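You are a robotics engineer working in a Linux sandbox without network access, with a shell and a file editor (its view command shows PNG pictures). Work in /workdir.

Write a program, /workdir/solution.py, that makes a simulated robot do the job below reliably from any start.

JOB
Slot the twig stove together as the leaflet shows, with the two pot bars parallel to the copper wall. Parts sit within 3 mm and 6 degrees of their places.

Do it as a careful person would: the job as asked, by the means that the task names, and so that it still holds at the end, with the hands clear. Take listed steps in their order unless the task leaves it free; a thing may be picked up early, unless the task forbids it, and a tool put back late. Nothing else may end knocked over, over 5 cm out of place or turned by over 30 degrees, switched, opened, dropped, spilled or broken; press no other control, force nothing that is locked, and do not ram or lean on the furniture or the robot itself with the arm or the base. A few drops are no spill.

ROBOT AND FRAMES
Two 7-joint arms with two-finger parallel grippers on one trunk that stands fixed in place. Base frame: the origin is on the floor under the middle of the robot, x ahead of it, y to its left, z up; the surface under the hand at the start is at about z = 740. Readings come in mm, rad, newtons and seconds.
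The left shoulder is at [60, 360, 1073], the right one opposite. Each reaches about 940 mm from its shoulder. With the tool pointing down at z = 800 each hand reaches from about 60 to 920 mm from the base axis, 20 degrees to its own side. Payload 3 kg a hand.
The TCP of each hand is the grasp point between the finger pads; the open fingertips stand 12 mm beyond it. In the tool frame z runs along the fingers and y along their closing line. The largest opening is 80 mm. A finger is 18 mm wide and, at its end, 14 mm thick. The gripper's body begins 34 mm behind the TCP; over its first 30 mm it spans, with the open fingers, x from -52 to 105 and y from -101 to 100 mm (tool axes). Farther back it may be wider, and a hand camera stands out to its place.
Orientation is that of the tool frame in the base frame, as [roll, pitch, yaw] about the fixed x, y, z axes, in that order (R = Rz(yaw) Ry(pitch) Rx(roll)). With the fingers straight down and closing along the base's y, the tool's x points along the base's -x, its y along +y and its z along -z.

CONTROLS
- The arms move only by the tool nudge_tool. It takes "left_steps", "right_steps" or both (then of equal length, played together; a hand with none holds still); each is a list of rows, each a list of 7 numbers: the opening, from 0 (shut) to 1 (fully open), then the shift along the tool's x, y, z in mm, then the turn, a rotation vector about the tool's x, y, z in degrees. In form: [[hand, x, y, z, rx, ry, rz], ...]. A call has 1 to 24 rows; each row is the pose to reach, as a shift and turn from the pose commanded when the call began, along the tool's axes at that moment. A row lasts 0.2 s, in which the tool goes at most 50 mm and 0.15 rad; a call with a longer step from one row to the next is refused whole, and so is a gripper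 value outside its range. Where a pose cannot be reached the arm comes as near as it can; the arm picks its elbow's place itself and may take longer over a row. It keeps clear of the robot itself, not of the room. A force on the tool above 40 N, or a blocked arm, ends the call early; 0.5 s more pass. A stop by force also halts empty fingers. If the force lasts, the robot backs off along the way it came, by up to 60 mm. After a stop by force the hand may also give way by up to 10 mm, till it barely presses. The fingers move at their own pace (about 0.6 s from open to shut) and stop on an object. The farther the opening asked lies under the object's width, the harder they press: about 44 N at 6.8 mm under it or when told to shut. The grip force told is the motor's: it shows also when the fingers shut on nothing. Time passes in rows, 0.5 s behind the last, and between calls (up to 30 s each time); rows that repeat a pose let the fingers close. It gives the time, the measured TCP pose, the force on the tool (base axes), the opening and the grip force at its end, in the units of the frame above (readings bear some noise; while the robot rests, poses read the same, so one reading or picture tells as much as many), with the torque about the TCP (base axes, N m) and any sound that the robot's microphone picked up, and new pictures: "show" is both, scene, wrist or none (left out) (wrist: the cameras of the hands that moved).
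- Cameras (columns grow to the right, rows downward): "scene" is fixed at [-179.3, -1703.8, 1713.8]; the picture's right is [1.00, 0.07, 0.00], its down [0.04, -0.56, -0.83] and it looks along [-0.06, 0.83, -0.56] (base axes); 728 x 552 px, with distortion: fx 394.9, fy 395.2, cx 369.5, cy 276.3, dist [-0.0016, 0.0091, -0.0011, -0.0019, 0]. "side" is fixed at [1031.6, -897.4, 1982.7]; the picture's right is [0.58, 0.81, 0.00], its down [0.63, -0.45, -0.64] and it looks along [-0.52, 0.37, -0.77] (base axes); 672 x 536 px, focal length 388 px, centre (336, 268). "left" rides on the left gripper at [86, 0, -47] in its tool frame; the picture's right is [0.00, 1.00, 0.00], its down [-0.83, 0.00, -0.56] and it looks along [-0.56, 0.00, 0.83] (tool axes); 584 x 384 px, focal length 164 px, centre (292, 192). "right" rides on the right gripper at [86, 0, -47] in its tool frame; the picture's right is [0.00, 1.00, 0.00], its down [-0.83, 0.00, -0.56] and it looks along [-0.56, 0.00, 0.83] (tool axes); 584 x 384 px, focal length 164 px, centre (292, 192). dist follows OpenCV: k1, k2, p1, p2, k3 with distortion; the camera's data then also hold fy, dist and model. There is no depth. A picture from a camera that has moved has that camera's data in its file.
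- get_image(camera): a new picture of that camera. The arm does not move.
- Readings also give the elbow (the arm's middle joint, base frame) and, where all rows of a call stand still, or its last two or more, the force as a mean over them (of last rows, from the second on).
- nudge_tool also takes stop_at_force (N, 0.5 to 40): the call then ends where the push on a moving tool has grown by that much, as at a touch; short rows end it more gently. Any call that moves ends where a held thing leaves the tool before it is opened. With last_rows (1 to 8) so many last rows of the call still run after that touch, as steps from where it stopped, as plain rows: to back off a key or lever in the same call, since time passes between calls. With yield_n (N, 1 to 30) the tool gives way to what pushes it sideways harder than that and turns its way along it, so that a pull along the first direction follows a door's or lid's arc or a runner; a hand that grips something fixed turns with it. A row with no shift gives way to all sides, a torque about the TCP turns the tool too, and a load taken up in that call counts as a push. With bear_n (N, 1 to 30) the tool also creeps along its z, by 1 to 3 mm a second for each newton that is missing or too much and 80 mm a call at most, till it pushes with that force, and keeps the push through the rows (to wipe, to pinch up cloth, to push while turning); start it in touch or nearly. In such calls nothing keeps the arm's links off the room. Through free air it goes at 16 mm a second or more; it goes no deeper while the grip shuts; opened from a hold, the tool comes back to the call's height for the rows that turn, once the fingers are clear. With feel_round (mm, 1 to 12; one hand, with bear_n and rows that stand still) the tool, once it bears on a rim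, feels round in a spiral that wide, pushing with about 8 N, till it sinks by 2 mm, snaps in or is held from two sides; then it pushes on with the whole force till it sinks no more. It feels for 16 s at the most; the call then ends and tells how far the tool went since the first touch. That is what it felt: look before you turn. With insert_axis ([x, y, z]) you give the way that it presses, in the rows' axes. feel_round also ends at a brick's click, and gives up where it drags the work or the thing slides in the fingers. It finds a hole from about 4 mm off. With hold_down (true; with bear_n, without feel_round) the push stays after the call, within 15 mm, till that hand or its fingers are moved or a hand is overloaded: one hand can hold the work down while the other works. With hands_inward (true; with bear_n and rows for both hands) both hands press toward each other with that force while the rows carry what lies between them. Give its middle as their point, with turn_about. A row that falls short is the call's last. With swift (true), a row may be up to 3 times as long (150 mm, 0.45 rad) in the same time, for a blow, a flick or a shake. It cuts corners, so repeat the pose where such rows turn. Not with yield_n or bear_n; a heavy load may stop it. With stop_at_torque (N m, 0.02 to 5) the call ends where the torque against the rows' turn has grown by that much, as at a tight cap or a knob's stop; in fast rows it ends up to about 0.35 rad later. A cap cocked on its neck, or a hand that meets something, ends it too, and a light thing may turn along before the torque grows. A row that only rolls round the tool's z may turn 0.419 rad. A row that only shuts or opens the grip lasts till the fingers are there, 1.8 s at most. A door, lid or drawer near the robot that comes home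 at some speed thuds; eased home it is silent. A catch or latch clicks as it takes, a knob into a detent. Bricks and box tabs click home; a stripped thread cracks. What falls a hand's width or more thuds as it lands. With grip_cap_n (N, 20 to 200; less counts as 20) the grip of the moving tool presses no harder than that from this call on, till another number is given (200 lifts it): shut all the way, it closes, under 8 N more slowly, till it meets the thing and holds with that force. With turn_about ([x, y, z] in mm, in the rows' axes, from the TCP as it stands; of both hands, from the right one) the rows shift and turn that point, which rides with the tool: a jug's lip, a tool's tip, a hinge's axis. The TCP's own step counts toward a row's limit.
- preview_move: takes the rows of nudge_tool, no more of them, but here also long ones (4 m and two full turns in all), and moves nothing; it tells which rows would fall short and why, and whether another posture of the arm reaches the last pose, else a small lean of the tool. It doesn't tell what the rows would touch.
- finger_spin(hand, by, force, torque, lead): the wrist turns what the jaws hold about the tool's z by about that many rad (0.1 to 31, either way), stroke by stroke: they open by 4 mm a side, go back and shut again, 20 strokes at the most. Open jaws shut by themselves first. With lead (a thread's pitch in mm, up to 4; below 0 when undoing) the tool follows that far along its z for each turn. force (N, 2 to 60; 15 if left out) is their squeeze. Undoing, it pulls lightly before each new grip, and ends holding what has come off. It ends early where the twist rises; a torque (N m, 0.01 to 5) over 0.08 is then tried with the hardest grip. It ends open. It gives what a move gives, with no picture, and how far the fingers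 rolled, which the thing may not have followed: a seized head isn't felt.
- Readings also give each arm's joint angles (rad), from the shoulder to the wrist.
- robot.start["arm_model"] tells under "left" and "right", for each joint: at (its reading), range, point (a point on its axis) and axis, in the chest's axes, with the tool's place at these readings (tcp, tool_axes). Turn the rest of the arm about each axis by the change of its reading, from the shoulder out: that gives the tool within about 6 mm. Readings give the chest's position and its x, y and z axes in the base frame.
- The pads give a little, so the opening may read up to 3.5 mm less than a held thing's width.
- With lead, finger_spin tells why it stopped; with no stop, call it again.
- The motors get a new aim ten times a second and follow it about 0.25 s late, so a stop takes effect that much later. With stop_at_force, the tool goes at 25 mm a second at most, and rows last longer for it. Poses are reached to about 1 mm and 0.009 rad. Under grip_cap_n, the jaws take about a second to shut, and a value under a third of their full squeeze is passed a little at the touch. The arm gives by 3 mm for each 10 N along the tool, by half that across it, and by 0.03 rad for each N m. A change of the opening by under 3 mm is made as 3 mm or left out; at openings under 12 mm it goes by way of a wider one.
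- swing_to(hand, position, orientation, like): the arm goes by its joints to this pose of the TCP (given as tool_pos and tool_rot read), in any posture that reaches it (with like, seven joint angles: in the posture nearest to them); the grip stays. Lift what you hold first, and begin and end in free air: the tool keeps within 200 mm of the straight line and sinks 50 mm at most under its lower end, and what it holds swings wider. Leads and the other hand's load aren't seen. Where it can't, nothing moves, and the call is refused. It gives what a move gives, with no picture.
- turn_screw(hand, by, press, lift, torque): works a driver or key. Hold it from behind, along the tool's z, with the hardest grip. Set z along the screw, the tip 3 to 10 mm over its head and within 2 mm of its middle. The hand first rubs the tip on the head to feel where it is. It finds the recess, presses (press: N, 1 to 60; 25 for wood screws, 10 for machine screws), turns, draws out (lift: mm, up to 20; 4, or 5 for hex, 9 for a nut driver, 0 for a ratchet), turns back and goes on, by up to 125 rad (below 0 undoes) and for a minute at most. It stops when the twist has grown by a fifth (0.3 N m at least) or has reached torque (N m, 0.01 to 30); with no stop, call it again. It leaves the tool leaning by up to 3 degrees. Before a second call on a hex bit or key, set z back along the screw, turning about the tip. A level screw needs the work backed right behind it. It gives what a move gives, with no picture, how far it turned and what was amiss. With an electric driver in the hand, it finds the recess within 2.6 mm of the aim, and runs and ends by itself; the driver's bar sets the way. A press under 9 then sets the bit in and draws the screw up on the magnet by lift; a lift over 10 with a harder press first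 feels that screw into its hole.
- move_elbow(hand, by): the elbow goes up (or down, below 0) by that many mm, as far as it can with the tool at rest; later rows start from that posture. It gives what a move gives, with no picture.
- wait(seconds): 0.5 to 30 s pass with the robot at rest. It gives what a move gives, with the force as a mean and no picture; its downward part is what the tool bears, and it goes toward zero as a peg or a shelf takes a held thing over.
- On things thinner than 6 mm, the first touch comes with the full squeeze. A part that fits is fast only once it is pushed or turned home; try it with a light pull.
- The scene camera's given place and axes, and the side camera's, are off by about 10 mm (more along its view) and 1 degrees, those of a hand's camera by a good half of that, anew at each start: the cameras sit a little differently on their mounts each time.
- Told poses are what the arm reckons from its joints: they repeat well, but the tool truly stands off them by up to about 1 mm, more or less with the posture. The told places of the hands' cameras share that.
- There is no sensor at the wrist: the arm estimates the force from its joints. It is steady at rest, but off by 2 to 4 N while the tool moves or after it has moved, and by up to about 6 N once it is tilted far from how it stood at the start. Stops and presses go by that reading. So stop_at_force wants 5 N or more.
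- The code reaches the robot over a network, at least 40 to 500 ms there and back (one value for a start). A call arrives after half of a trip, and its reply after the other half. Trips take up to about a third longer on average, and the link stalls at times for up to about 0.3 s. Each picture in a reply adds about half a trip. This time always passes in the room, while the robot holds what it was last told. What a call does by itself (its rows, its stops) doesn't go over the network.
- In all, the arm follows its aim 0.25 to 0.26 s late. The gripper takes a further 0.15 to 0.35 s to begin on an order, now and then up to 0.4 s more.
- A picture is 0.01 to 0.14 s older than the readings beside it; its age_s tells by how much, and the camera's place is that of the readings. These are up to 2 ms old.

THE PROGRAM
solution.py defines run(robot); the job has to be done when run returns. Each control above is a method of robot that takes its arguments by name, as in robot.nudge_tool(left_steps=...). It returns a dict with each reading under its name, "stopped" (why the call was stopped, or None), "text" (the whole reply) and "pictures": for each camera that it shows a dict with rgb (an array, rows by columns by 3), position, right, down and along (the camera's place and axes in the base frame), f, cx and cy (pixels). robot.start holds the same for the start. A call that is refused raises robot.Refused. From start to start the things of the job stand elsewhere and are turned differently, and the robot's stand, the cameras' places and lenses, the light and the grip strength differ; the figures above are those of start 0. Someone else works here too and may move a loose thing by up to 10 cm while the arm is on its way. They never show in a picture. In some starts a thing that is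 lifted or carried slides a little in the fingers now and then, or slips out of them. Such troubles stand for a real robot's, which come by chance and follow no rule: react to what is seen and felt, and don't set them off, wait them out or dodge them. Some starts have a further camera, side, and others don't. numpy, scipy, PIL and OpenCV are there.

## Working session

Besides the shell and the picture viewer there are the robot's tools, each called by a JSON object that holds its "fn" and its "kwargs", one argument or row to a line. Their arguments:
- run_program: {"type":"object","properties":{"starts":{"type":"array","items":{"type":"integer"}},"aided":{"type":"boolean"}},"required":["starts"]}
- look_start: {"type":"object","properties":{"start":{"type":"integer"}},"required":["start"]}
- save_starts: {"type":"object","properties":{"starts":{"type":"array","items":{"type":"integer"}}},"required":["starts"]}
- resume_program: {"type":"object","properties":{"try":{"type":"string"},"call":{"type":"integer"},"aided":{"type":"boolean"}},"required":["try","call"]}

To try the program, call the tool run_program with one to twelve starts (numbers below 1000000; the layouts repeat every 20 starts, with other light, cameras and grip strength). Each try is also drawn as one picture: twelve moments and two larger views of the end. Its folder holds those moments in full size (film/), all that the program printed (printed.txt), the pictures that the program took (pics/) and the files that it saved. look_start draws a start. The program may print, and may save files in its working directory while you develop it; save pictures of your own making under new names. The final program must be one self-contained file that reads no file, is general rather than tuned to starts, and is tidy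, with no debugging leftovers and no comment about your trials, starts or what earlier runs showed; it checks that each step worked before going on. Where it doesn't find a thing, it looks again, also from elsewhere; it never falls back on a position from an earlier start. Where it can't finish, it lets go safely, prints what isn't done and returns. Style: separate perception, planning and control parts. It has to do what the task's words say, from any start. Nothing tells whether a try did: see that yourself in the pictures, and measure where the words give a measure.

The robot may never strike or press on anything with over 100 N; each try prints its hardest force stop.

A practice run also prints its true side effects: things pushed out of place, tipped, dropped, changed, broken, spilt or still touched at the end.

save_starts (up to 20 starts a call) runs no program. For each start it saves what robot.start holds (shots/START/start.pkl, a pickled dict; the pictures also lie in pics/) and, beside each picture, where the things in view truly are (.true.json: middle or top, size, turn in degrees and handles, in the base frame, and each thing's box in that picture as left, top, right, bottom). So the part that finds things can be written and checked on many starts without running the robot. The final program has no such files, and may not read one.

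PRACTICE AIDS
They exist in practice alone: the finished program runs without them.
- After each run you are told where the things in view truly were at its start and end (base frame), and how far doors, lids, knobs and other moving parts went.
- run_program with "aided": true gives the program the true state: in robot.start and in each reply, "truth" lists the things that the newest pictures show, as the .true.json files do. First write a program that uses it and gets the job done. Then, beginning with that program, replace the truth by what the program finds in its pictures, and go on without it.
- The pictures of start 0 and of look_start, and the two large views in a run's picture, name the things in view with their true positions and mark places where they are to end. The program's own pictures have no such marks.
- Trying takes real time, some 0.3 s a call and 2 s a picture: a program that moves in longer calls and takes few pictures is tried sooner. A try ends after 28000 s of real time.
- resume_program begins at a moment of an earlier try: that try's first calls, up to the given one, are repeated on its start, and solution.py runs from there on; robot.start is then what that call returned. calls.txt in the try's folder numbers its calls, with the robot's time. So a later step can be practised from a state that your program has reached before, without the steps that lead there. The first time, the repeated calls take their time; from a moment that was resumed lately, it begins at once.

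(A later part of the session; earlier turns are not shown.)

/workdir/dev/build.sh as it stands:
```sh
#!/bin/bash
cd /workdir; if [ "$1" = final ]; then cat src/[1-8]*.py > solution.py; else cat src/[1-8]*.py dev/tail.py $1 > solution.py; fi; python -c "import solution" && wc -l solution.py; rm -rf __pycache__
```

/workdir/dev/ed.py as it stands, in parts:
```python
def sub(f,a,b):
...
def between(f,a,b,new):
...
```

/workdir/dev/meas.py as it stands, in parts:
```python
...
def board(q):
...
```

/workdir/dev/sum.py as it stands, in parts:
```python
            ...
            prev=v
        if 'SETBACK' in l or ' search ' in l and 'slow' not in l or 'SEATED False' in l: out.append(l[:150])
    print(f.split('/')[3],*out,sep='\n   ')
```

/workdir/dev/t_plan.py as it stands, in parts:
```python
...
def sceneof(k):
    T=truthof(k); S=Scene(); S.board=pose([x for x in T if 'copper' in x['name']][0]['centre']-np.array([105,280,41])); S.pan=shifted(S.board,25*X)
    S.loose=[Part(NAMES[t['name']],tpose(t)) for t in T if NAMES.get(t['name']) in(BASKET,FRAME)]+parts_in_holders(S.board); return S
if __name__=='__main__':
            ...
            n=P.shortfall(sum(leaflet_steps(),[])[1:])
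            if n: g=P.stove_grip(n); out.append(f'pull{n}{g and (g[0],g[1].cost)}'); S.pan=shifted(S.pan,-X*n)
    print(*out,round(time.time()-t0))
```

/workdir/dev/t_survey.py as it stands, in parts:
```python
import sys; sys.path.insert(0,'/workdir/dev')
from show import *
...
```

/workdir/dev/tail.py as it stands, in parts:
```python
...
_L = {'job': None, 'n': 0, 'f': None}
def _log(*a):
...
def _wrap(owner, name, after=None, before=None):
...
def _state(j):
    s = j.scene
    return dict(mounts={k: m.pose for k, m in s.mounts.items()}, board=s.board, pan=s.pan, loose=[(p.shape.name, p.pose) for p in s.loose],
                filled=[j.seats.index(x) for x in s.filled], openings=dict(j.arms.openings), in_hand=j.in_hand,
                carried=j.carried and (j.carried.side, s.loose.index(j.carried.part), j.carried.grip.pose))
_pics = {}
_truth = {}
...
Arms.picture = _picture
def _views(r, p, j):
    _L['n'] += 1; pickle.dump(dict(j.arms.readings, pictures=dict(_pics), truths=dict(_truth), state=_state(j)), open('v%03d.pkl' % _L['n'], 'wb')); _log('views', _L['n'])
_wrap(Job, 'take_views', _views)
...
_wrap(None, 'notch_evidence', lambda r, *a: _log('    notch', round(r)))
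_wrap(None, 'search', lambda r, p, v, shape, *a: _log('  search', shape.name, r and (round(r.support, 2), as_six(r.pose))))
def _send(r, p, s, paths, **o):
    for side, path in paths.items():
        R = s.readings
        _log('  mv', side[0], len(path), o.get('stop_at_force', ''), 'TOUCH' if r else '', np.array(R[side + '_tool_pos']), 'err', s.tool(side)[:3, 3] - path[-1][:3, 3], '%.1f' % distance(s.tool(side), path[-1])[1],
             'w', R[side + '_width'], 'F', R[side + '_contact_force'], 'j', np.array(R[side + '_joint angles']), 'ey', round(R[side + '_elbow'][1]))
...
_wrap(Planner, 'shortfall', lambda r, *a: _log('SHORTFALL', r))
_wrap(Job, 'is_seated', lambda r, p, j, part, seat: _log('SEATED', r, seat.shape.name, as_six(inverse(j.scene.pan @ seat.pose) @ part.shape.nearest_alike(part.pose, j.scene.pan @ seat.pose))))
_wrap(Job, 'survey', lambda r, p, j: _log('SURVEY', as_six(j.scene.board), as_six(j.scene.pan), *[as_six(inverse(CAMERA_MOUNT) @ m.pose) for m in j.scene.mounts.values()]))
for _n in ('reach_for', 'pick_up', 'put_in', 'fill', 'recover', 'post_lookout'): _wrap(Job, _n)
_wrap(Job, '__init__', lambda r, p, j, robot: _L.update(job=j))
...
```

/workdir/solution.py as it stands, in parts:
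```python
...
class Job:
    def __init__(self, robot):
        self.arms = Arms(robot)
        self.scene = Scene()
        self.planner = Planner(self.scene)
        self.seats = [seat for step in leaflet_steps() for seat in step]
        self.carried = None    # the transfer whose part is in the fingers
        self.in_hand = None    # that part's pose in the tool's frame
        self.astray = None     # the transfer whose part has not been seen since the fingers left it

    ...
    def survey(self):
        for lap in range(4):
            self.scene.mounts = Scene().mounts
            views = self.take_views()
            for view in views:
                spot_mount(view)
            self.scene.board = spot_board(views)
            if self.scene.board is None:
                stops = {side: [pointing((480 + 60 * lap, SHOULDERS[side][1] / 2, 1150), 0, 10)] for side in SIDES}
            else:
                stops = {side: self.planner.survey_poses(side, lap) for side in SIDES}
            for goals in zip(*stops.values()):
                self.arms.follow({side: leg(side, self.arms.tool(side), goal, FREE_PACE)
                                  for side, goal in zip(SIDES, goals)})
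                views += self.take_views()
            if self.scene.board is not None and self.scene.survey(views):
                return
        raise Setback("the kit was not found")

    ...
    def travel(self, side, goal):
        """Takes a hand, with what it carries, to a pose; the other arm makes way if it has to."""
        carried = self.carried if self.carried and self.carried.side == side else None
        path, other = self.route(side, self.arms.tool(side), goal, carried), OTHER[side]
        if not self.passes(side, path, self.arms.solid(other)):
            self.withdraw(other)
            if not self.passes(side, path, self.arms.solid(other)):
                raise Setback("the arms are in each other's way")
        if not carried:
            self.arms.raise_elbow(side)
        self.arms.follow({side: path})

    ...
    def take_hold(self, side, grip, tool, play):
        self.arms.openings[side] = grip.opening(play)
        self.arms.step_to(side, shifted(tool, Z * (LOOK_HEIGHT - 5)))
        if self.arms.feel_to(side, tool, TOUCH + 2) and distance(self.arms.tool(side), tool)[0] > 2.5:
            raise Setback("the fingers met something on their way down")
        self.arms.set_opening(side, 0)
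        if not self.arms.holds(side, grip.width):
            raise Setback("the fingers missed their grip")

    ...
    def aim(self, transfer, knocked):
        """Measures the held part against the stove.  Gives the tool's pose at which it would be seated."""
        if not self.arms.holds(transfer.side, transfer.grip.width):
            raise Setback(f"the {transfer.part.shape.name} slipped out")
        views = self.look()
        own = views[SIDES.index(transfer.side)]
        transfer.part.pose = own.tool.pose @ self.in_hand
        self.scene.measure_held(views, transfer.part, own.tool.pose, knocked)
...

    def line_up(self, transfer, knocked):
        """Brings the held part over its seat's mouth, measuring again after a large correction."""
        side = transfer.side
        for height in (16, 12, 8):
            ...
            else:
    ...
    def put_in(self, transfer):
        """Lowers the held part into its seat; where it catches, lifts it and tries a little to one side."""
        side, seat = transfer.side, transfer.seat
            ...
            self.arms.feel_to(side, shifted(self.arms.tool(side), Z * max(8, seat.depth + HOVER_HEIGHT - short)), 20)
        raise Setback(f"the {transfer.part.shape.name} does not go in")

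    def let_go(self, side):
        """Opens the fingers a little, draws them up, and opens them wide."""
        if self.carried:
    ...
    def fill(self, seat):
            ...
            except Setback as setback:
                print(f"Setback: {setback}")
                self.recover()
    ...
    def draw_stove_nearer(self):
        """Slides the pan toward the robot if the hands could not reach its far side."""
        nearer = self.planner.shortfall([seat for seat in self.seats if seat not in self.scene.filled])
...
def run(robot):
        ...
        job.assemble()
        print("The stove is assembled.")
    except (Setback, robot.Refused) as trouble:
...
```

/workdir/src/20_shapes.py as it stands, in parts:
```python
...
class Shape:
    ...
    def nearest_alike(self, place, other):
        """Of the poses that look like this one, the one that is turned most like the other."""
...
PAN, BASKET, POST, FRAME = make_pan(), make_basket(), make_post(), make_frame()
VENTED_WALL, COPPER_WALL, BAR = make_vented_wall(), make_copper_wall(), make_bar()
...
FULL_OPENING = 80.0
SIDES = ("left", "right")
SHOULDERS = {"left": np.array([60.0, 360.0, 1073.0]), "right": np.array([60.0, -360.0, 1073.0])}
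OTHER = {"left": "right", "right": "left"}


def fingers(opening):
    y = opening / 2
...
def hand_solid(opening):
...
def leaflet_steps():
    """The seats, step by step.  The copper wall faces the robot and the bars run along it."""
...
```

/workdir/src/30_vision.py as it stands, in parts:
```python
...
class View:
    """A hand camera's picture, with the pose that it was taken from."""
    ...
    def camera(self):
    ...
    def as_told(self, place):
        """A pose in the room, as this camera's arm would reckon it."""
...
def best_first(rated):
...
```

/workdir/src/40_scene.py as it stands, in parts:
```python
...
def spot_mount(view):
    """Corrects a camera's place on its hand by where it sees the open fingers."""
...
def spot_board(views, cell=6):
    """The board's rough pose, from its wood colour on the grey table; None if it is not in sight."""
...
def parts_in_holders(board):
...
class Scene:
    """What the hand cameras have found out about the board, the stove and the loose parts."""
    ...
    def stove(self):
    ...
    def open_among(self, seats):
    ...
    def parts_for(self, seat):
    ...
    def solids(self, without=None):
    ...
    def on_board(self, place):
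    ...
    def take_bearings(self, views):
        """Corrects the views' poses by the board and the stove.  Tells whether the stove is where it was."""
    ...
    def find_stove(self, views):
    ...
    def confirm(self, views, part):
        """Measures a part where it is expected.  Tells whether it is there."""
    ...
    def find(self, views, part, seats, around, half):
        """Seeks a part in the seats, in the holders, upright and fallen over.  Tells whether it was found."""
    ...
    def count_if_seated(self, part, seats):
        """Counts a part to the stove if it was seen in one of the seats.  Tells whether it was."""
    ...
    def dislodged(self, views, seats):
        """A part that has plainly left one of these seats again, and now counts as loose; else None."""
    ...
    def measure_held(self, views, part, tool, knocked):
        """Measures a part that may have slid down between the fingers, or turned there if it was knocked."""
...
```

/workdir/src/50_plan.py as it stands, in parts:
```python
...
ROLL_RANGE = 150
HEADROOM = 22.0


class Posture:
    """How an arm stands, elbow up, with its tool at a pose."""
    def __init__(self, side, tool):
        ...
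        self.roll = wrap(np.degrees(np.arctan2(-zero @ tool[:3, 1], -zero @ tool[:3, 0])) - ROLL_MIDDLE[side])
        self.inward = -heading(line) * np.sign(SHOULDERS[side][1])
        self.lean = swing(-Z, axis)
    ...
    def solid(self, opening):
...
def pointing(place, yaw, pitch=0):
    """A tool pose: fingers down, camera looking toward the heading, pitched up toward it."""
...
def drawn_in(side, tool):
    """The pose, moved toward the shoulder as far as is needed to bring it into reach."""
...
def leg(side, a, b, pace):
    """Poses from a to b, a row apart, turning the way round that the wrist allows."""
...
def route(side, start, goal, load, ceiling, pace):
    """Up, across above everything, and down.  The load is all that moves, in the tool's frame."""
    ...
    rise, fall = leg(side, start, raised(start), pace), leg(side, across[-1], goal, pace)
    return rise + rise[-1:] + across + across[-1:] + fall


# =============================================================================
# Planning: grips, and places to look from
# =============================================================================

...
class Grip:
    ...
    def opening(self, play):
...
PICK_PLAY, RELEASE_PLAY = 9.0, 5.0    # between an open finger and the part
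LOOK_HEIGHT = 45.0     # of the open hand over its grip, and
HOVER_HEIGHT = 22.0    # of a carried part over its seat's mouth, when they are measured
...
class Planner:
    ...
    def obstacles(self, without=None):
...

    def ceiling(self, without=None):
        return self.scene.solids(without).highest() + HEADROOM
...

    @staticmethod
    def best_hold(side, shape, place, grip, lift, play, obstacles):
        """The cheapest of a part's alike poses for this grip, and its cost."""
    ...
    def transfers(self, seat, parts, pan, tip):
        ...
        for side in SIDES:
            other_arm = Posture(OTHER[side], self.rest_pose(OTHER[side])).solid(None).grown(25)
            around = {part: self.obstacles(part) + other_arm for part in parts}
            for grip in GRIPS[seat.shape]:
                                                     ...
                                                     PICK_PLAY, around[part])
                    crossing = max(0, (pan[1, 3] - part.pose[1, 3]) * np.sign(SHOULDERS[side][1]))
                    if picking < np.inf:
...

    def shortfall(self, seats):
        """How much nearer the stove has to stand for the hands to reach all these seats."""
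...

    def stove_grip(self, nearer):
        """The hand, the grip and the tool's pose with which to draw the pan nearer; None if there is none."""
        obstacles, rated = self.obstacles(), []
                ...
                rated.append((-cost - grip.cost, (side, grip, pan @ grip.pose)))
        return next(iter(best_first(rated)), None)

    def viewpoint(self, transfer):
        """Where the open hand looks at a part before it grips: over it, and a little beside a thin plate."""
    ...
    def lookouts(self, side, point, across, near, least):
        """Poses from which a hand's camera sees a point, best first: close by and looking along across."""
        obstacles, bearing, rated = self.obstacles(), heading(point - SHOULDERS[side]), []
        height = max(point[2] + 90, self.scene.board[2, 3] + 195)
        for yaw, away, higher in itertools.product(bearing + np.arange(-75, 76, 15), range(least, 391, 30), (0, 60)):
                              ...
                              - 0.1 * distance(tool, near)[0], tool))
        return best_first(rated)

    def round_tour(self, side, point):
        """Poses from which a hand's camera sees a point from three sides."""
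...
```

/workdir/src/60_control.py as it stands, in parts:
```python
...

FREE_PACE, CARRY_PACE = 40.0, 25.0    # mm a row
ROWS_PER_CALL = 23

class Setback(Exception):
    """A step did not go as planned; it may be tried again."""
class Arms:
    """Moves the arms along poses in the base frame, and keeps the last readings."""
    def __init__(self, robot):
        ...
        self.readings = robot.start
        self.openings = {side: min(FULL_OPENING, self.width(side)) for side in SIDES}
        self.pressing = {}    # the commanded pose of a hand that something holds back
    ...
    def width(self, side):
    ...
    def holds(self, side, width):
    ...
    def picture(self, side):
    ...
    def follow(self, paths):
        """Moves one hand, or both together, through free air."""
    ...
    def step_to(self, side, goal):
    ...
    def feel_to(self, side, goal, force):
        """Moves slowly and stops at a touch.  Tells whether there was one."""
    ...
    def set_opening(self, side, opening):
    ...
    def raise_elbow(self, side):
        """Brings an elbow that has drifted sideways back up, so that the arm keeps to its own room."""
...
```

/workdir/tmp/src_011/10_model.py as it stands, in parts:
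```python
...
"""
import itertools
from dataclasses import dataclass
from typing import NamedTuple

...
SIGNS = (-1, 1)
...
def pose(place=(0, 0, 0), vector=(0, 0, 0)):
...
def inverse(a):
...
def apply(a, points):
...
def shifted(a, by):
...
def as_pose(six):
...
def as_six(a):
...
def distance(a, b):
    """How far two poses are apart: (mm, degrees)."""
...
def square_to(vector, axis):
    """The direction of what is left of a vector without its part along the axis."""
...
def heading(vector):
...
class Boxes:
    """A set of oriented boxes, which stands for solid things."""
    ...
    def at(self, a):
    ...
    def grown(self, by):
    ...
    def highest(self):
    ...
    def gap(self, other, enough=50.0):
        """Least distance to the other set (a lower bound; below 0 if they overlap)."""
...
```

```bash
cd /workdir; cat > src/70_job.py <<'EOF'
# =============================================================================
# The job
# =============================================================================

SPARE_TRIES = 8            # for each of the leaflet's steps
TOUCH, PUSH = 7.0, 13.0    # newtons


class Job:
    def __init__(self, robot):
        self.arms = Arms(robot)
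        self.scene = Scene()
        self.planner = Planner(self.scene)
        self.steps = leaflet_steps()
        self.seats = [seat for step in self.steps for seat in step]
        self.carried = None    # the transfer whose part is in the fingers
        self.in_hand = None    # that part's pose in the tool's frame
        self.astray = None     # a part that has to be seen again before the work goes on

    # ---- moving

    def load_of(self, side):
        return self.carried if self.carried and self.carried.side == side else None

    def move(self, side, path):
        if not self.load_of(side):
            self.arms.raise_elbow(side)
        self.arms.follow({side: path})

    def path_to(self, side, goal):
        return self.planner.route(side, self.arms.tool(side), goal, self.load_of(side))

    def withdraw(self, side):
        self.move(side, self.path_to(side, self.planner.rest_pose(side)))

    def travel(self, side, goal):
        """Takes a hand, with what it carries, to a pose; the other arm makes way if it has to."""
        path, other = self.path_to(side, goal), OTHER[side]
        if not passes(side, path, self.arms.solid(other)):
            self.withdraw(other)
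            if not passes(side, path, self.arms.solid(other)):
                raise Setback("the arms are in each other's way")
        self.move(side, path)

    def post_lookout(self, transfer):
        """Puts the free hand where its camera will see the part over its seat from the side."""
        other = OTHER[transfer.side]
        lookout = self.planner.lookout(transfer, self.arms.tool(other), self.arms.solid(transfer.side))
        if lookout is not None:
            self.travel(other, lookout)

    # ---- looking

    def take_views(self, sides=SIDES):
        hands = sum((hand_solid(self.arms.width(side)).at(self.arms.tool(side)) for side in SIDES), Boxes())
        return [View(self.arms.picture(side), self.arms.tool(side), self.arms.width(side), self.scene.mounts[side],
                     hands) for side in sides]

    def look(self, side):
        """A view from this hand and one from the other, their poses corrected by the board and the stove."""
        if self.carried:
            self.carried.part.pose = self.arms.tool(self.carried.side) @ self.in_hand
        views = self.take_views((side, OTHER[side]))
        if not self.scene.take_bearings(views):
            self.scene.find_stove(self.look_round(self.scene.pan))
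            raise Setback("the stove is not seen where it was")
        return views

    def look_round(self, place):
        """Views of a place on the board from several sides."""
        spot = self.scene.on_board(place)[:3, 3]
        side = min((side for side in SIDES if not self.load_of(side)),
                   key=lambda side: np.linalg.norm(SHOULDERS[side] - spot))
        self.withdraw(OTHER[side])
        views = []
        for stop in self.planner.round_tour(side, spot):
            self.travel(side, stop)
            views += self.take_views([side])
            self.scene.take_bearings(views[-1:])
        return views

    def survey(self):
        for lap in range(4):
            self.scene.mounts = Scene().mounts
            views = self.take_views()
            for view in views:
                spot_mount(view)
            self.scene.board = spot_board(views)
            for goals in zip(*(self.planner.survey_poses(side, lap) for side in SIDES)):
                self.arms.follow({side: leg(side, self.arms.tool(side), goal, FREE_PACE)
                                  for side, goal in zip(SIDES, goals)})
                views += self.take_views()
            if self.scene.board is not None and self.scene.survey(views):
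                return
        raise Setback("the kit was not found")

    def seek(self, part, seats):
        """Looks for a part, first round where it was and then all over the board."""
        views = self.look_round(part.pose)
        if not self.scene.find(views, part, seats, part.pose, NEARBY):
            for s in SIGNS:
                views += self.look_round(self.scene.board @ pose(s * 200 * Y))
            if not self.scene.find(views, part, seats, self.scene.board, WHOLE_BOARD):
                raise Setback(f"a {part.shape.name} is nowhere to be seen")

    # ---- gripping

    def take_hold(self, side, grip, tool, play):
        self.arms.openings[side] = grip.opening(play)
        self.arms.step_to(side, shifted(tool, Z * (LOOK_HEIGHT - 5)))
        if self.arms.feel_to(side, tool, TOUCH + 2) and distance(self.arms.tool(side), tool)[0] > 2.5:
            raise Setback("the fingers met something on their way down")
        self.arms.set_opening(side, 0)
        if not self.arms.holds(side, grip.width):
            raise Setback("the fingers missed their grip")

    def let_go(self, side):
        """Opens the fingers a little, draws them up, and opens them wide."""
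        if self.load_of(side):
            self.astray, self.carried = self.carried.part, None
            self.astray.pose = self.arms.tool(side) @ self.in_hand
        if self.arms.openings[side] == 0:
            self.arms.set_opening(side, min(FULL_OPENING, max(13, self.arms.width(side) + 2 * RELEASE_PLAY)))
        self.arms.step_to(side, drawn_in(side, shifted(self.arms.tool(side), Z * LOOK_HEIGHT)))
        self.arms.openings[side] = FULL_OPENING
        self.arms.step_to(side, drawn_in(side, shifted(self.arms.tool(side), Z * 20)))

    def free_empty_hands(self):
        for side in SIDES:
            holding = self.load_of(side) and self.arms.holds(side, self.carried.grip.width)
            if self.arms.openings[side] < FULL_OPENING and not holding:
                self.let_go(side)

    # ---- one part

    def pick_up(self, transfer):
        side, part = transfer.side, transfer.part
        self.travel(side, self.planner.viewpoint(transfer))
        self.post_lookout(transfer)
        views = self.look(side)
        self.astray = part
        if not self.scene.confirm(views, part):
            raise Setback(f"the {part.shape.name} is not seen where it was")
        transfer.source = part.shape.nearest_alike(part.pose, transfer.source)
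        tool = views[0].as_told(transfer.grasp)
        self.take_hold(side, transfer.grip, tool, PICK_PLAY + np.linalg.norm(transfer.lean))
        along_pads = as_six(inverse(self.arms.tool(side)) @ tool) * (1, 0, 1, 0, 1, 0)
        self.carried, self.in_hand, self.astray = transfer, as_pose(along_pads) @ inverse(transfer.grip.pose), None
        if self.arms.feel_to(side, shifted(self.arms.tool(side), Z * 18), SNAG):
            self.let_go(side)
            raise Setback(f"the {part.shape.name} is caught")

    def aim(self, transfer, knocked):
        """Measures the held part against the stove.  Gives the tool's pose at which it would be seated."""
        if not self.arms.holds(transfer.side, transfer.grip.width):
            raise Setback(f"the {transfer.part.shape.name} slipped out")
        views = self.look(transfer.side)
        tool = views[0].tool.pose
        transfer.part.pose = tool @ self.in_hand
        self.scene.measure_held(views, transfer.part, tool, knocked)
        self.in_hand = inverse(tool) @ transfer.part.pose
        return views[0].as_told(self.scene.pan @ transfer.target @ inverse(self.in_hand))

    def line_up(self, transfer, knocked):
        """Brings the held part over its seat's mouth, measuring again after a large correction."""
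        side = transfer.side
        for height in (16, 12, 8):
            seated = self.aim(transfer, knocked)
            goal = shifted(seated, Z * (transfer.seat.depth + height))
            miss = np.hypot(*((goal - self.arms.tool(side)) @ self.in_hand[:, 3])[:2])
            if miss > 12:
                self.travel(side, goal)
            else:
                self.arms.feel_to(side, goal, TOUCH)
            if miss < 2:
                break
        return seated

    def put_in(self, transfer):
        """Lowers the held part into its seat; where it catches, lifts it and tries a little to one side."""
        side, seat = transfer.side, transfer.seat
        self.travel(side, self.planner.hover_pose(transfer))
        for attempt, aside in enumerate((0, 0, 2, -2)):
            seated = self.line_up(transfer, attempt > 0)
            seated = shifted(seated, aside * square_to(seated[:3, 0], Z))
            self.arms.feel_to(side, shifted(seated, Z * (seat.depth + 3)), TOUCH)
            for force in (TOUCH, PUSH):
                self.arms.feel_to(side, shifted(seated, -Z * force / 2), force)
                short = self.arms.tool(side)[2, 3] - seated[2, 3]
                if short > seat.depth - 1.5 or short < 1.5:
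                    break
            if short < seat.guided or self.arms.tool(side)[2, 3] - self.aim(transfer, True)[2, 3] < seat.guided:
                return
            lift = max(8, seat.depth + HOVER_HEIGHT - short)
            self.arms.feel_to(side, shifted(self.arms.tool(side), Z * lift), SNAG)
        self.put_back(transfer)
        raise Setback(f"the {transfer.part.shape.name} does not go in")

    def put_back(self, transfer):
        """Sets the held part down where it came from."""
        tool = transfer.grasp @ inverse(self.in_hand @ transfer.grip.pose)
        self.travel(transfer.side, shifted(tool, Z * 25))
        self.arms.feel_to(transfer.side, shifted(tool, -Z * 3), TOUCH)
        self.let_go(transfer.side)

    def check(self, transfer, earlier):
        """Makes sure that the part sits in its seat, and that those in the earlier seats still do."""
        part = transfer.part
        part.pose = self.scene.pan @ transfer.target
        views = self.look(transfer.side)
        if not (self.scene.confirm(views, part) and self.scene.count_if_seated(part, [transfer.seat])):
            raise Setback(f"the {part.shape.name} is not seen in its place")
        self.astray = self.scene.dislodged(views, earlier)

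    # ---- the whole stove

    def draw_stove_nearer(self):
        """Slides the pan toward the robot if the hands could not reach its far side."""
        nearer = self.planner.shortfall(self.scene.open_among(self.seats))
        for side, grip, tool in self.planner.stove_grips(nearer)[:1] if nearer else ():
            on_pan = inverse(self.scene.pan) @ tool
            self.travel(side, shifted(tool, Z * LOOK_HEIGHT))
            self.take_hold(side, grip, self.look(side)[0].as_told(self.scene.pan @ on_pan), RELEASE_PLAY)
            start = self.arms.tool(side)
            self.arms.feel_to(side, shifted(start, -X * nearer), SNAG)
            self.scene.pan = self.scene.on_board(self.arms.tool(side) @ inverse(start) @ self.scene.pan)
            self.let_go(side)
            self.look(side)

    def advance(self, step):
        """Fills one more seat of a step, going on from wherever a setback has left things."""
        seats = self.scene.open_among(step)
        self.free_empty_hands()
        if self.astray:
            self.seek(self.astray, seats)
            found, self.astray = self.astray, None
            if self.scene.count_if_seated(found, seats):
                return
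        if self.carried:
            self.post_lookout(self.carried)
        else:
            if seats == step and step[0].shape is POST:
                self.draw_stove_nearer()
            transfer = self.planner.next_transfer(seats)
            if not transfer:
                raise Setback(f"no hand can bring a {step[0].shape.name} to its place")
            self.pick_up(transfer)
        transfer = self.carried
        self.put_in(transfer)
        self.let_go(transfer.side)
        self.check(transfer, [seat for seat in step if seat not in seats])

    def carry_out(self, step):
        for _ in range(len(step) + SPARE_TRIES):
            try:
                self.advance(step)
            except Setback as setback:
                print(f"Setback: {setback}")
            if not self.scene.open_among(step):
                return
        raise Setback(f"a {step[0].shape.name} could not be put in")

    def assemble(self):
        self.survey()
        for step in self.steps:
            self.carry_out(step)
        self.scene.dislodged(self.look_round(self.scene.pan), self.seats)

    def clear_hands(self):
        with suppress(Setback):
            self.free_empty_hands()
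            if self.carried:
                self.put_back(self.carried)
        for side in SIDES if self.scene.pan is not None else ():
            with suppress(Setback):
                if self.load_of(side):
                    self.arms.feel_to(side, shifted(self.arms.tool(side), -Z * 220), TOUCH)
                    self.let_go(side)
                self.withdraw(side)


def run(robot):
    job = Job(robot)
    try:
        job.assemble()
    except Setback as setback:
        print(f"Giving up: {setback}")
    job.clear_hands()
    missing = [seat.shape.name for seat in job.scene.open_among(job.seats)]
    print(f"Not done; not in place: {', '.join(missing)}" if missing else "The stove is assembled.")
EOF
cat > tmp/e.py <<'EOF'
import sys; sys.path.insert(0,'/workdir/dev')
from ed import *
sub('src/10_model.py',"import itertools\n","import itertools\nfrom contextlib import suppress\n")
sub('src/70_job.py','''SPARE_TRIES = 8            # for each of the leaflet's steps
TOUCH, PUSH = 7.0, 13.0    # newtons''','''SPARE_TRIES = 8                        # for each of the leaflet's steps
TOUCH, PUSH, SNAG = 7.0, 13.0, 20.0    # newtons''')
f='src/60_control.py'
sub(f,"FREE_PACE, CARRY_PACE = 40.0, 25.0    # mm a row\n","")
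sub(f,"{side: min(FULL_OPENING, self.width(side)) for side in SIDES}","dict.fromkeys(SIDES, FULL_OPENING)")
f='src/50_plan.py'
sub(f,"HEADROOM = 22.0\n","HEADROOM = 22.0\nFREE_PACE, CARRY_PACE = 40.0, 25.0    # mm a row\n")
sub(f,'''    return rise + rise[-1:] + across + across[-1:] + fall
''','''    return rise + rise[-1:] + across + across[-1:] + fall


def passes(side, path, other_arm):
    return all(Posture(side, tool).solid(None).gap(other_arm) > 25 for tool in path)
''')
between(f,"    def ceiling(","    @staticmethod\n    def best_hold",'''    def route(self, side, start, goal, carried=None):
        load = hand_solid(FULL_OPENING)
        if carried:
            load += carried.part.shape.solid.at(inverse(carried.grip.pose))
        ceiling = self.scene.solids(carried and carried.part).highest() + HEADROOM
        return route(side, start, goal, load, ceiling, CARRY_PACE if carried else FREE_PACE)

    def rest_pose(self, side):
        """Over the near side of the board's own end, out of the other arm's way."""
        return pointing((520, self.scene.board[1, 3] + 400 * OUTWARD[side], 1020), 0)

    def resting_arm(self, side):
        return Posture(side, self.rest_pose(side)).solid(None).grown(25)

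    def hover_pose(self, transfer):
        seated = self.scene.pan @ transfer.target @ transfer.grip.pose
        return shifted(seated, Z * (transfer.seat.depth + HOVER_HEIGHT))

    def survey_poses(self, side, lap):
        """Looks at the hand's own half of the board, turned and tilted enough to calibrate its camera."""
        if self.scene.board is None:
            return [pointing((480 + 60 * lap, 180 * OUTWARD[side], 1150), 0, 10)]
        looks = ((-60, 190, 230, -30, 25), (-30, 190, 190, -100, 0), (-30, 230, 190, 45, 0), (-90, 180, 230, -60, -12))
        return [drawn_in(side, self.scene.board @ pointing((x - 40 * lap, OUTWARD[side] * y, z + 30 * lap),
                                                           OUTWARD[side] * (yaw - 15 * lap), pitch))
                for x, y, z, yaw, pitch in looks]

''')
sub(f,'''            other_arm = Posture(OTHER[side], self.rest_pose(OTHER[side])).solid(None).grown(25)
            around = {part: self.obstacles(part) + other_arm for part in parts}''','''            around = {part: self.obstacles(part) + self.resting_arm(OTHER[side]) for part in parts}''')
sub(f,"(pan[1, 3] - part.pose[1, 3]) * np.sign(SHOULDERS[side][1])","(pan[1, 3] - part.pose[1, 3]) * OUTWARD[side]")
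sub(f,"-heading(line) * np.sign(SHOULDERS[side][1])","-heading(line) * OUTWARD[side]")
sub(f,'''    def shortfall(''','''    def next_transfer(self, seats):
        """The transfer to the first of the seats that a hand can fill; None if there is none."""
        transfers = (self.transfer(seat, self.scene.parts_for(seat), self.scene.pan) for seat in seats)
        return next(filter(None, transfers), None)

    def shortfall(''')
sub(f,'''    def stove_grip(self, nearer):
        """The hand, the grip and the tool's pose with which to draw the pan nearer; None if there is none."""''','''    def stove_grips(self, nearer):
        """The ways to draw the pan nearer, best first: the hand, the grip and the tool's pose."""''')
sub(f,"        return next(iter(best_first(rated)), None)\n","        return best_first(rated)\n")
sub(f,'''        obstacles, bearing, rated = self.obstacles(), heading(point - SHOULDERS[side]), []
''','''        obstacles = self.obstacles() + self.resting_arm(OTHER[side])
        bearing, rated = heading(point - SHOULDERS[side]), []
''')
sub(f,'''    def round_tour(''','''    def lookout(self, transfer, here, working_arm):
        """Where the free hand sees the part over its seat from the side, without being in the way; or None."""
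        side, free, hover = transfer.side, OTHER[transfer.side], self.hover_pose(transfer)
        work = self.route(side, transfer.grasp, hover, transfer)
        work += leg(side, hover, shifted(hover, -Z * (transfer.seat.depth + HOVER_HEIGHT)), 30)
        middle = apply(hover @ inverse(transfer.grip.pose), transfer.part.shape.points.mean(0))
        return next((tool for tool in self.lookouts(free, middle, hover[:3, 1], here, 210)
                     if passes(side, work[::-1], Posture(free, tool).solid(FULL_OPENING))
                     and passes(free, self.route(free, here, tool), working_arm)), None)

    def round_tour(''')
sub('src/20_shapes.py','''SHOULDERS = {"left": np.array([60.0, 360.0, 1073.0]), "right": np.array([60.0, -360.0, 1073.0])}
OTHER = {"left": "right", "right": "left"}
''','''OTHER = {"left": "right", "right": "left"}
OUTWARD = {"left": 1, "right": -1}
SHOULDERS = {side: np.array([60.0, 360.0 * OUTWARD[side], 1073.0]) for side in SIDES}
''')
f='dev/tail.py'
sub(f,"def _views(r, p, j):\n    _L['n'] += 1; pickle.dump(dict(j.arms.readings, pictures=dict(_pics), truths=dict(_truth), state=_state(j)), open('v%03d.pkl' % _L['n'], 'wb')); _log('views', _L['n'])",
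"def _views(r, p, j, *a):\n    _L['n'] += 1; pickle.dump(dict(j.arms.readings, pictures=dict(_pics), truths=dict(_truth), state=_state(j)), open('v%03d.pkl' % _L['n'], 'wb')); _log('views', _L['n']); _pics.clear(); _truth.clear()")
between(f,"_wrap(None, 'search'","def _send","_wrap(Scene, 'find', lambda r, p, s, v, part, *a: _log('FIND', part.shape.name, r, as_six(part.pose)))\n_wrap(None, 'redness', lambda r, *a: _log('    redness %.2f' % r))\n_wrap(Scene, 'dislodged', lambda r, *a: r and _log('DISLODGED', r.shape.name, as_six(r.pose)))\n")
between(f,"_wrap(Job, 'is_seated'","_wrap(Job, 'survey'","_wrap(Scene, 'count_if_seated', lambda r, p, s, part, seats: _log('SEATED', r, part.shape.name, as_six(inverse(s.pan @ seats[0].pose) @ part.shape.nearest_alike(part.pose, s.pan @ seats[0].pose))))\n")
sub(f,"('reach_for', 'pick_up', 'put_in', 'fill', 'recover', 'post_lookout')","('pick_up', 'put_in', 'advance', 'seek', 'check', 'post_lookout', 'put_back', 'withdraw')")
sub(f,"carried=j.carried and","astray=j.astray and s.loose.index(j.astray), carried=j.carried and")
f='dev/t_plan.py'
sub(f,"+parts_in_holders(S.board); return S","+parts_in_holders(S.board); S.loose[-3].shape=COPPER_WALL; return S")
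sub(f,"g=P.stove_grip(n)","g=P.stove_grips(n)[0]")
sub('dev/sum.py',"' search ' in l and 'slow' not in l","'FIND' in l or 'DISLODGED' in l")
EOF
python tmp/e.py; dev/build.sh; cd dev; (OMP_NUM_THREADS=1 python t_plan.py 1 0 2 & OMP_NUM_THREADS=1 python t_plan.py 3 4 15 14; wait); cd ..; OMP_NUM_THREADS=1 python dev/t_survey.py '011*'
```

```text
1690 solution.py
1 [779.  80.] survey [[9, 0, 0, 0], [11, 0, 0, 0]] [175, 200, 200, 121] 50 l20 pull40('left', 0) r30 l10 r0 r20 l10 l10 l0 l0L5 r10 r30 r10 7
0 [729.  80.] survey [[14, 0, 0, 0], [17, 0, 0, 0]] [175, 200, 200, 121] 50 l0 r30 l10 r0 r20 l10 l10 l0 l0 r10 r40 r10 3
2 [729. -70.] survey [[17, 0, 0, 0], [14, 0, 0, 0]] [175, 200, 200, 121] 50 l20 r10 r20 r0 r0 r30 l20 l10 l10 r0 r0 r0 2
3 [729.  30.] survey [[16, 0, 0, 0], [17, 0, 0, 0]] [175, 200, 200, 121] 50 l0 r20 l20 r0 r10 l20 l10 l0 l0 r0 r10 r0 3
4 [579. -70.] survey [[33, 0, 1, 0], [32, 0, 0, 0]] [175, 200, 200, 121] 50 l0 r10 r10 r10 r10 l0 l0 l0 l0 r0 r0 r0 3
15 [579. 130.] survey [[27, 0, 0, 1], [29, 0, 3, 6]] [175, 200, 200, 121] 30 l30 r0 l0 r10 r10 l0 l0 l0 l0 r0 r0 r0 3
14 [629. 130.] survey [[21, 0, 0, 0], [24, 0, 2, 0]] [175, 200, 200, 121] 44 l0 r10 l0 r0 r0 l0 l0 l0 l0 r0 r10 r0 4
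011_start15 True t13 spot [0.32 2.01] b0 [5.41 0.03] board [578.74 130.26  -0.02] pan [604.03 130.16   0.03] pads [0.99 1.  ] tools 1.0
011_start2 True t12 spot [1.8  0.89] b0 [7.65 0.12] board [728.03 -70.29  -0.11] pan [753.61 -70.5   -0.05] pads [1.   0.97] tools 1.2
011_start20 True t11 spot [0.84 0.2 ] b0 [1.33 0.08] board [728.83  79.98  -0.08] pan [754.12  79.87   0.01] pads [0.99 0.98] tools 0.7
011_start21 True t12 spot [0.79 2.53] b0 [8.36 0.11] board [778.34  80.37  -0.1 ] pan [803.46  79.95  -0.13] pads [0.97 0.99] tools 1.2
011_start23 True t14 spot [1.5  1.68] b0 [6.79 0.04] board [728.04  30.08  -0.03] pan [753.19  29.94  -0.02] pads [0.89 0.98] tools 0.7
011_start25 True t16 spot [2.07 1.28] b0 [3.52 0.03] board [628.57  80.17  -0.02] pan [654.05  80.29   0.04] pads [0.99 0.98] tools 0.7
011_start30 True t18 spot [0.37 0.91] b0 [3.17 0.07] board [678.89  30.03   0.06] pan [703.92  29.94   0.2 ] pads [0.97 0.97] tools 1.0
011_start31 True t19 spot [0.81 1.56] b0 [2.68 0.04] board [728.66  29.59  -0.02] pan [754.11  29.79  -0.02] pads [0.97 0.94] tools 0.8
011_start32 True t18 spot [1.48 1.11] b0 [4.05 2.  ] board [729.09  80.2   -0.  ] pan [754.18  80.19   0.08] pads [0.97 0.99] tools 0.8
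011_start37 True t18 spot [1.52 1.36] b0 [1.29 0.04] board [728.74  79.95  -0.03] pan [754.3   80.15  -0.01] pads [0.97 0.98] tools 0.7
011_start38 True t17 spot [1.16 1.34] b0 [10.17  2.02] board [728.8  -69.85   0.02] pan [754.31 -69.51  -0.  ] pads [0.97 0.97] tools 1.1
011_start41 True t15 spot [1.62 1.  ] b0 [8.81 0.05] board [778.76  80.05   0.04] pan [804.13  80.12   0.02] pads [0.95 0.99] tools 0.9
```

{"fn": "run_program", "kwargs": {
  "starts": [21,38,31,2,15,30],
  "aided": true
}}

```text
start 21: the program ran to its end; ended at 404 s after 213 calls; force stops 0; side effects: none; picture: runs/012_start21/film.png
truly, at the start (base frame, mm): black fire basket middle [834.0, 222.0, 766.0], turned -121.0 degrees; grooved corner post middle [684.0, -55.0, 805.0], turned -90.0 degrees; grooved corner post middle [684.0, -115.0, 805.0], turned -90.0 degrees; grooved corner post middle [684.0, -175.0, 805.0], turned -90.0 degrees; grooved corner post middle [684.0, -235.0, 805.0], turned -90.0 degrees; vented stove wall middle [690.0, 360.0, 790.0], turned -90.0 degrees; vented stove wall middle [755.0, 360.0, 790.0], turned -90.0 degrees; vented stove wall middle [820.0, 360.0, 790.0], turned -90.0 degrees; copper feed wall middle [884.0, 360.0, 790.0], turned -90.0 degrees; black top frame middle [849.0, -103.0, 758.0], turned -172.0 degrees; pot bar middle [829.0, -205.0, 761.0], turned 0.0 degrees; pot bar middle [829.0, -260.0, 761.0], turned 0.0 degrees
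truly, at the end (base frame, mm): black fire basket middle [763.0, 82.0, 778.0], turned -142.0 degrees; grooved corner post middle [816.0, 137.0, 817.0], turned -89.0 degrees; grooved corner post middle [709.0, 27.0, 817.0], turned -89.0 degrees; grooved corner post middle [708.0, 136.0, 817.0], turned -179.0 degrees; grooved corner post middle [817.0, 29.0, 817.0], turned -179.0 degrees; vented stove wall middle [816.0, 82.0, 822.0], turned -89.0 degrees; vented stove wall middle [763.0, 28.0, 822.0], turned 1.0 degrees; vented stove wall middle [762.0, 137.0, 822.0], turned 1.0 degrees; copper feed wall middle [839.0, 361.0, 764.0], turned -88.0 degrees; black top frame middle [847.0, -101.0, 758.0], turned -172.0 degrees; pot bar middle [828.0, -203.0, 761.0], turned 0.0 degrees; pot bar middle [829.0, -258.0, 761.0], turned 0.0 degrees
Setback: stopped in row 5 (left hand): the held thing left the tool; the commanded pose is now the measured one
Setback: no hand can bring a copper wall to its place
Setback: no hand can bring a copper wall to its place
Setback: no hand can bring a copper wall to its place
Setback: no hand can bring a copper wall to its place
Setback: no hand can bring a copper wall to its place
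Setback: no hand can bring a copper wall to its place
Setback: no hand can bring a copper wall to its place
Setback: no hand can bring a copper wall to its place
Giving up: a copper wall could not be put in
Not done; not in place: copper wall, top frame, pot bar, pot bar

start 38: the program ran to its end; ended at 1057 s after 441 calls; force stops 0; side effects: none; picture: runs/012_start38/film.png
truly, at the start (base frame, mm): black fire basket middle [590.0, -118.0, 766.0], turned 85.0 degrees; grooved corner post middle [634.0, -205.0, 805.0], turned -90.0 degrees; grooved corner post middle [634.0, -265.0, 805.0], turned -90.0 degrees; grooved corner post middle [634.0, -325.0, 805.0], turned -90.0 degrees; grooved corner post middle [634.0, -385.0, 805.0], turned -90.0 degrees; vented stove wall middle [640.0, 210.0, 790.0], turned -90.0 degrees; vented stove wall middle [705.0, 210.0, 790.0], turned -90.0 degrees; vented stove wall middle [770.0, 210.0, 790.0], turned -90.0 degrees; copper feed wall middle [834.0, 210.0, 790.0], turned -90.0 degrees; black top frame middle [807.0, -259.0, 758.0], turned -88.0 degrees; pot bar middle [779.0, -355.0, 761.0], turned 0.0 degrees; pot bar middle [779.0, -410.0, 761.0], turned 0.0 degrees; square ash pan middle [754.0, -70.0, 765.0], turned -90.0 degrees; twig stove board middle [729.0, -70.0, 751.0], turned -90.0 degrees
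truly, at the end (base frame, mm): black fire basket middle [754.0, -70.0, 778.0], turned 96.0 degrees; grooved corner post middle [700.0, -124.0, 817.0], turned -90.0 degrees; grooved corner post middle [700.0, -16.0, 817.0], turned -90.0 degrees; grooved corner post middle [808.0, -16.0, 817.0], turned -180.0 degrees; grooved corner post middle [808.0, -124.0, 817.0], turned -180.0 degrees; vented stove wall middle [808.0, -70.0, 822.0], turned -90.0 degrees; vented stove wall middle [754.0, -124.0, 822.0], turned 0.0 degrees; vented stove wall middle [754.0, -16.0, 822.0], turned 0.0 degrees; copper feed wall middle [701.0, -69.0, 822.0], turned -90.0 degrees; black top frame middle [834.0, -347.0, 775.0], turned -94.0 degrees; pot bar middle [779.0, -354.0, 761.0], turned 0.0 degrees; pot bar middle [779.0, -410.0, 761.0], turned 0.0 degrees
Setback: stopped in row 8 (right hand): the held thing left the tool; the commanded pose is now the measured one
Setback: a top frame is nowhere to be seen
Setback: a top frame is nowhere to be seen
Setback: a top frame is nowhere to be seen
Setback: a top frame is nowhere to be seen
Setback: a top frame is nowhere to be seen
Setback: a top frame is nowhere to be seen
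Setback: a top frame is nowhere to be seen
Setback: a top frame is nowhere to be seen
Giving up: a top frame could not be put in
Not done; not in place: top frame, pot bar, pot bar

start 31: the program ran to its end; ended at 533 s after 267 calls; force stops 0; side effects: none; picture: runs/012_start31/film.png
truly, at the start (base frame, mm): black fire basket middle [590.0, 164.0, 766.0], turned -71.0 degrees; grooved corner post middle [634.0, -105.0, 805.0], turned -90.0 degrees; grooved corner post middle [634.0, -165.0, 805.0], turned -90.0 degrees; grooved corner post middle [634.0, -225.0, 805.0], turned -90.0 degrees; grooved corner post middle [634.0, -285.0, 805.0], turned -90.0 degrees; vented stove wall middle [640.0, 310.0, 790.0], turned -90.0 degrees; vented stove wall middle [705.0, 310.0, 790.0], turned -90.0 degrees; vented stove wall middle [770.0, 310.0, 790.0], turned -90.0 degrees; copper feed wall middle [834.0, 310.0, 790.0], turned -90.0 degrees; black top frame middle [806.0, -146.0, 758.0], turned 99.0 degrees; pot bar middle [779.0, -255.0, 761.0], turned 0.0 degrees; pot bar middle [779.0, -310.0, 761.0], turned 0.0 degrees; twig stove board middle [729.0, 30.0, 751.0], turned -90.0 degrees; square ash pan middle [754.0, 30.0, 765.0], turned -90.0 degrees
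truly, at the end (base frame, mm): black fire basket middle [754.0, 30.0, 778.0], turned 73.0 degrees; grooved corner post middle [808.0, 84.0, 817.0], turned 0.0 degrees; grooved corner post middle [700.0, -24.0, 817.0], turned -90.0 degrees; grooved corner post middle [700.0, 84.0, 817.0], turned -180.0 degrees; grooved corner post middle [808.0, -24.0, 817.0], turned -180.0 degrees; vented stove wall middle [808.0, 31.0, 822.0], turned -90.0 degrees; vented stove wall middle [754.0, -24.0, 822.0], turned 0.0 degrees; vented stove wall middle [754.0, 84.0, 822.0], turned 0.0 degrees; copper feed wall middle [700.0, 30.0, 822.0], turned -90.0 degrees; black top frame middle [753.0, 30.0, 872.0], turned 90.0 degrees; pot bar middle [775.0, 31.0, 878.0], turned 90.0 degrees; pot bar middle [732.0, 30.0, 878.0], turned 90.0 degrees
The stove is assembled.

start 2: the program ran to its end; ended at 546 s after 269 calls; force stops 0; side effects: none; picture: runs/012_start2/film.png
truly, at the start (base frame, mm): black fire basket middle [755.0, 63.0, 766.0], turned -171.0 degrees; grooved corner post middle [634.0, -205.0, 805.0], turned -90.0 degrees; grooved corner post middle [634.0, -265.0, 805.0], turned -90.0 degrees; grooved corner post middle [634.0, -325.0, 805.0], turned -90.0 degrees; grooved corner post middle [634.0, -385.0, 805.0], turned -90.0 degrees; vented stove wall middle [640.0, 210.0, 790.0], turned -90.0 degrees; vented stove wall middle [705.0, 210.0, 790.0], turned -90.0 degrees; vented stove wall middle [770.0, 210.0, 790.0], turned -90.0 degrees; copper feed wall middle [834.0, 210.0, 790.0], turned -90.0 degrees; black top frame middle [779.0, -245.0, 758.0], turned -90.0 degrees; pot bar middle [779.0, -355.0, 761.0], turned 0.0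 degrees; pot bar middle [779.0, -410.0, 761.0], turned 0.0 degrees; square ash pan middle [754.0, -70.0, 765.0], turned -90.0 degrees
truly, at the end (base frame, mm): black fire basket middle [754.0, -70.0, 778.0], turned 115.0 degrees; grooved corner post middle [700.0, -16.0, 817.0], turned -90.0 degrees; grooved corner post middle [700.0, -124.0, 817.0], turned -90.0 degrees; grooved corner post middle [808.0, -16.0, 817.0], turned -180.0 degrees; grooved corner post middle [808.0, -124.0, 817.0], turned -180.0 degrees; vented stove wall middle [808.0, -70.0, 822.0], turned -90.0 degrees; vented stove wall middle [754.0, -124.0, 822.0], turned 0.0 degrees; vented stove wall middle [754.0, -16.0, 822.0], turned 0.0 degrees; copper feed wall middle [700.0, -69.0, 822.0], turned -90.0 degrees; black top frame middle [753.0, -70.0, 872.0], turned -90.0 degrees; pot bar middle [775.0, -69.0, 878.0], turned 90.0 degrees; pot bar middle [732.0, -69.0, 878.0], turned 90.0 degrees
The stove is assembled.

start 15: the program ran to its end; ended at 493 s after 264 calls; force stops 0; side effects: none; picture: runs/012_start15/film.png
truly, at the start (base frame, mm): black fire basket middle [423.0, 120.0, 765.0], turned -18.0 degrees; grooved corner post middle [484.0, -5.0, 805.0], turned -90.0 degrees; grooved corner post middle [484.0, -65.0, 805.0], turned -90.0 degrees; grooved corner post middle [484.0, -125.0, 805.0], turned -90.0 degrees; grooved corner post middle [484.0, -185.0, 805.0], turned -90.0 degrees; vented stove wall middle [490.0, 410.0, 790.0], turned -90.0 degrees; vented stove wall middle [555.0, 410.0, 790.0], turned -90.0 degrees; vented stove wall middle [620.0, 410.0, 790.0], turned -90.0 degrees; copper feed wall middle [684.0, 410.0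, 790.0], turned -90.0 degrees; black top frame middle [592.0, -60.0, 758.0], turned -79.0 degrees; pot bar middle [629.0, -155.0, 761.0], turned 0.0 degrees; pot bar middle [629.0, -210.0, 761.0], turned 0.0 degrees; square ash pan middle [604.0, 130.0, 765.0], turned -90.0 degrees; twig stove board middle [579.0, 130.0, 751.0], turned -90.0 degrees
truly, at the end (base frame, mm): black fire basket middle [604.0, 130.0, 778.0], turned 9.0 degrees; grooved corner post middle [658.0, 184.0, 817.0], turned -90.0 degrees; grooved corner post middle [658.0, 76.0, 817.0], turned -90.0 degrees; grooved corner post middle [550.0, 76.0, 817.0], turned -90.0 degrees; grooved corner post middle [550.0, 184.0, 817.0], turned -90.0 degrees; vented stove wall middle [603.0, 184.0, 822.0], turned 0.0 degrees; vented stove wall middle [604.0, 76.0, 822.0], turned 0.0 degrees; vented stove wall middle [658.0, 130.0, 822.0], turned -90.0 degrees; copper feed wall middle [550.0, 130.0, 822.0], turned -90.0 degrees; black top frame middle [603.0, 130.0, 873.0], turned -90.0 degrees; pot bar middle [625.0, 131.0, 879.0], turned 90.0 degrees; pot bar middle [581.0, 131.0, 879.0], turned 90.0 degrees; teal pack towel middle [615.0, -612.0, 761.0], its own corners [[711.0, -531.0, 741.0], [686.0, -605.0, 741.0], [575.0, -714.0, 758.0], [632.0, -541.0, 747.0]], 22% lying open
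The stove is assembled.

start 30: the program ran to its end; ended at 573 s after 277 calls; force stops 0; side effects: none; picture: runs/012_start30/film.png
truly, at the start (base frame, mm): black fire basket middle [676.0, 195.0, 766.0], turned -172.0 degrees; grooved corner post middle [584.0, -105.0, 805.0], turned -90.0 degrees; grooved corner post middle [584.0, -165.0, 805.0], turned -90.0 degrees; grooved corner post middle [584.0, -225.0, 805.0], turned -90.0 degrees; grooved corner post middle [584.0, -285.0, 805.0], turned -90.0 degrees; vented stove wall middle [590.0, 310.0, 790.0], turned -90.0 degrees; vented stove wall middle [655.0, 310.0, 790.0], turned -90.0 degrees; vented stove wall middle [720.0, 310.0, 790.0], turned -90.0 degrees; copper feed wall middle [784.0, 310.0, 790.0], turned -90.0 degrees; black top frame middle [729.0, -145.0, 758.0], turned -90.0 degrees; pot bar middle [729.0, -255.0, 761.0], turned 0.0 degrees; pot bar middle [729.0, -310.0, 761.0], turned 0.0 degrees; square ash pan middle [704.0, 30.0, 765.0], turned -90.0 degrees; twig stove board middle [679.0, 30.0, 751.0], turned -90.0 degrees
truly, at the end (base frame, mm): black fire basket middle [705.0, 30.0, 778.0], turned -81.0 degrees; grooved corner post middle [650.0, -24.0, 817.0], turned -90.0 degrees; grooved corner post middle [650.0, 85.0, 817.0], turned -90.0 degrees; grooved corner post middle [758.0, 84.0, 817.0], turned -180.0 degrees; grooved corner post middle [758.0, -24.0, 817.0], turned -180.0 degrees; vented stove wall middle [704.0, 84.0, 822.0], turned 0.0 degrees; vented stove wall middle [758.0, 30.0, 822.0], turned -90.0 degrees; vented stove wall middle [704.0, -24.0, 822.0], turned 0.0 degrees; copper feed wall middle [650.0, 30.0, 822.0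], turned -90.0 degrees; black top frame middle [703.0, 30.0, 872.0], turned -90.0 degrees; pot bar middle [726.0, 31.0, 879.0], turned 90.0 degrees; pot bar middle [681.0, 31.0, 878.0], turned 90.0 degrees
Setback: the pot bar is not seen where it was
The stove is assembled.
```

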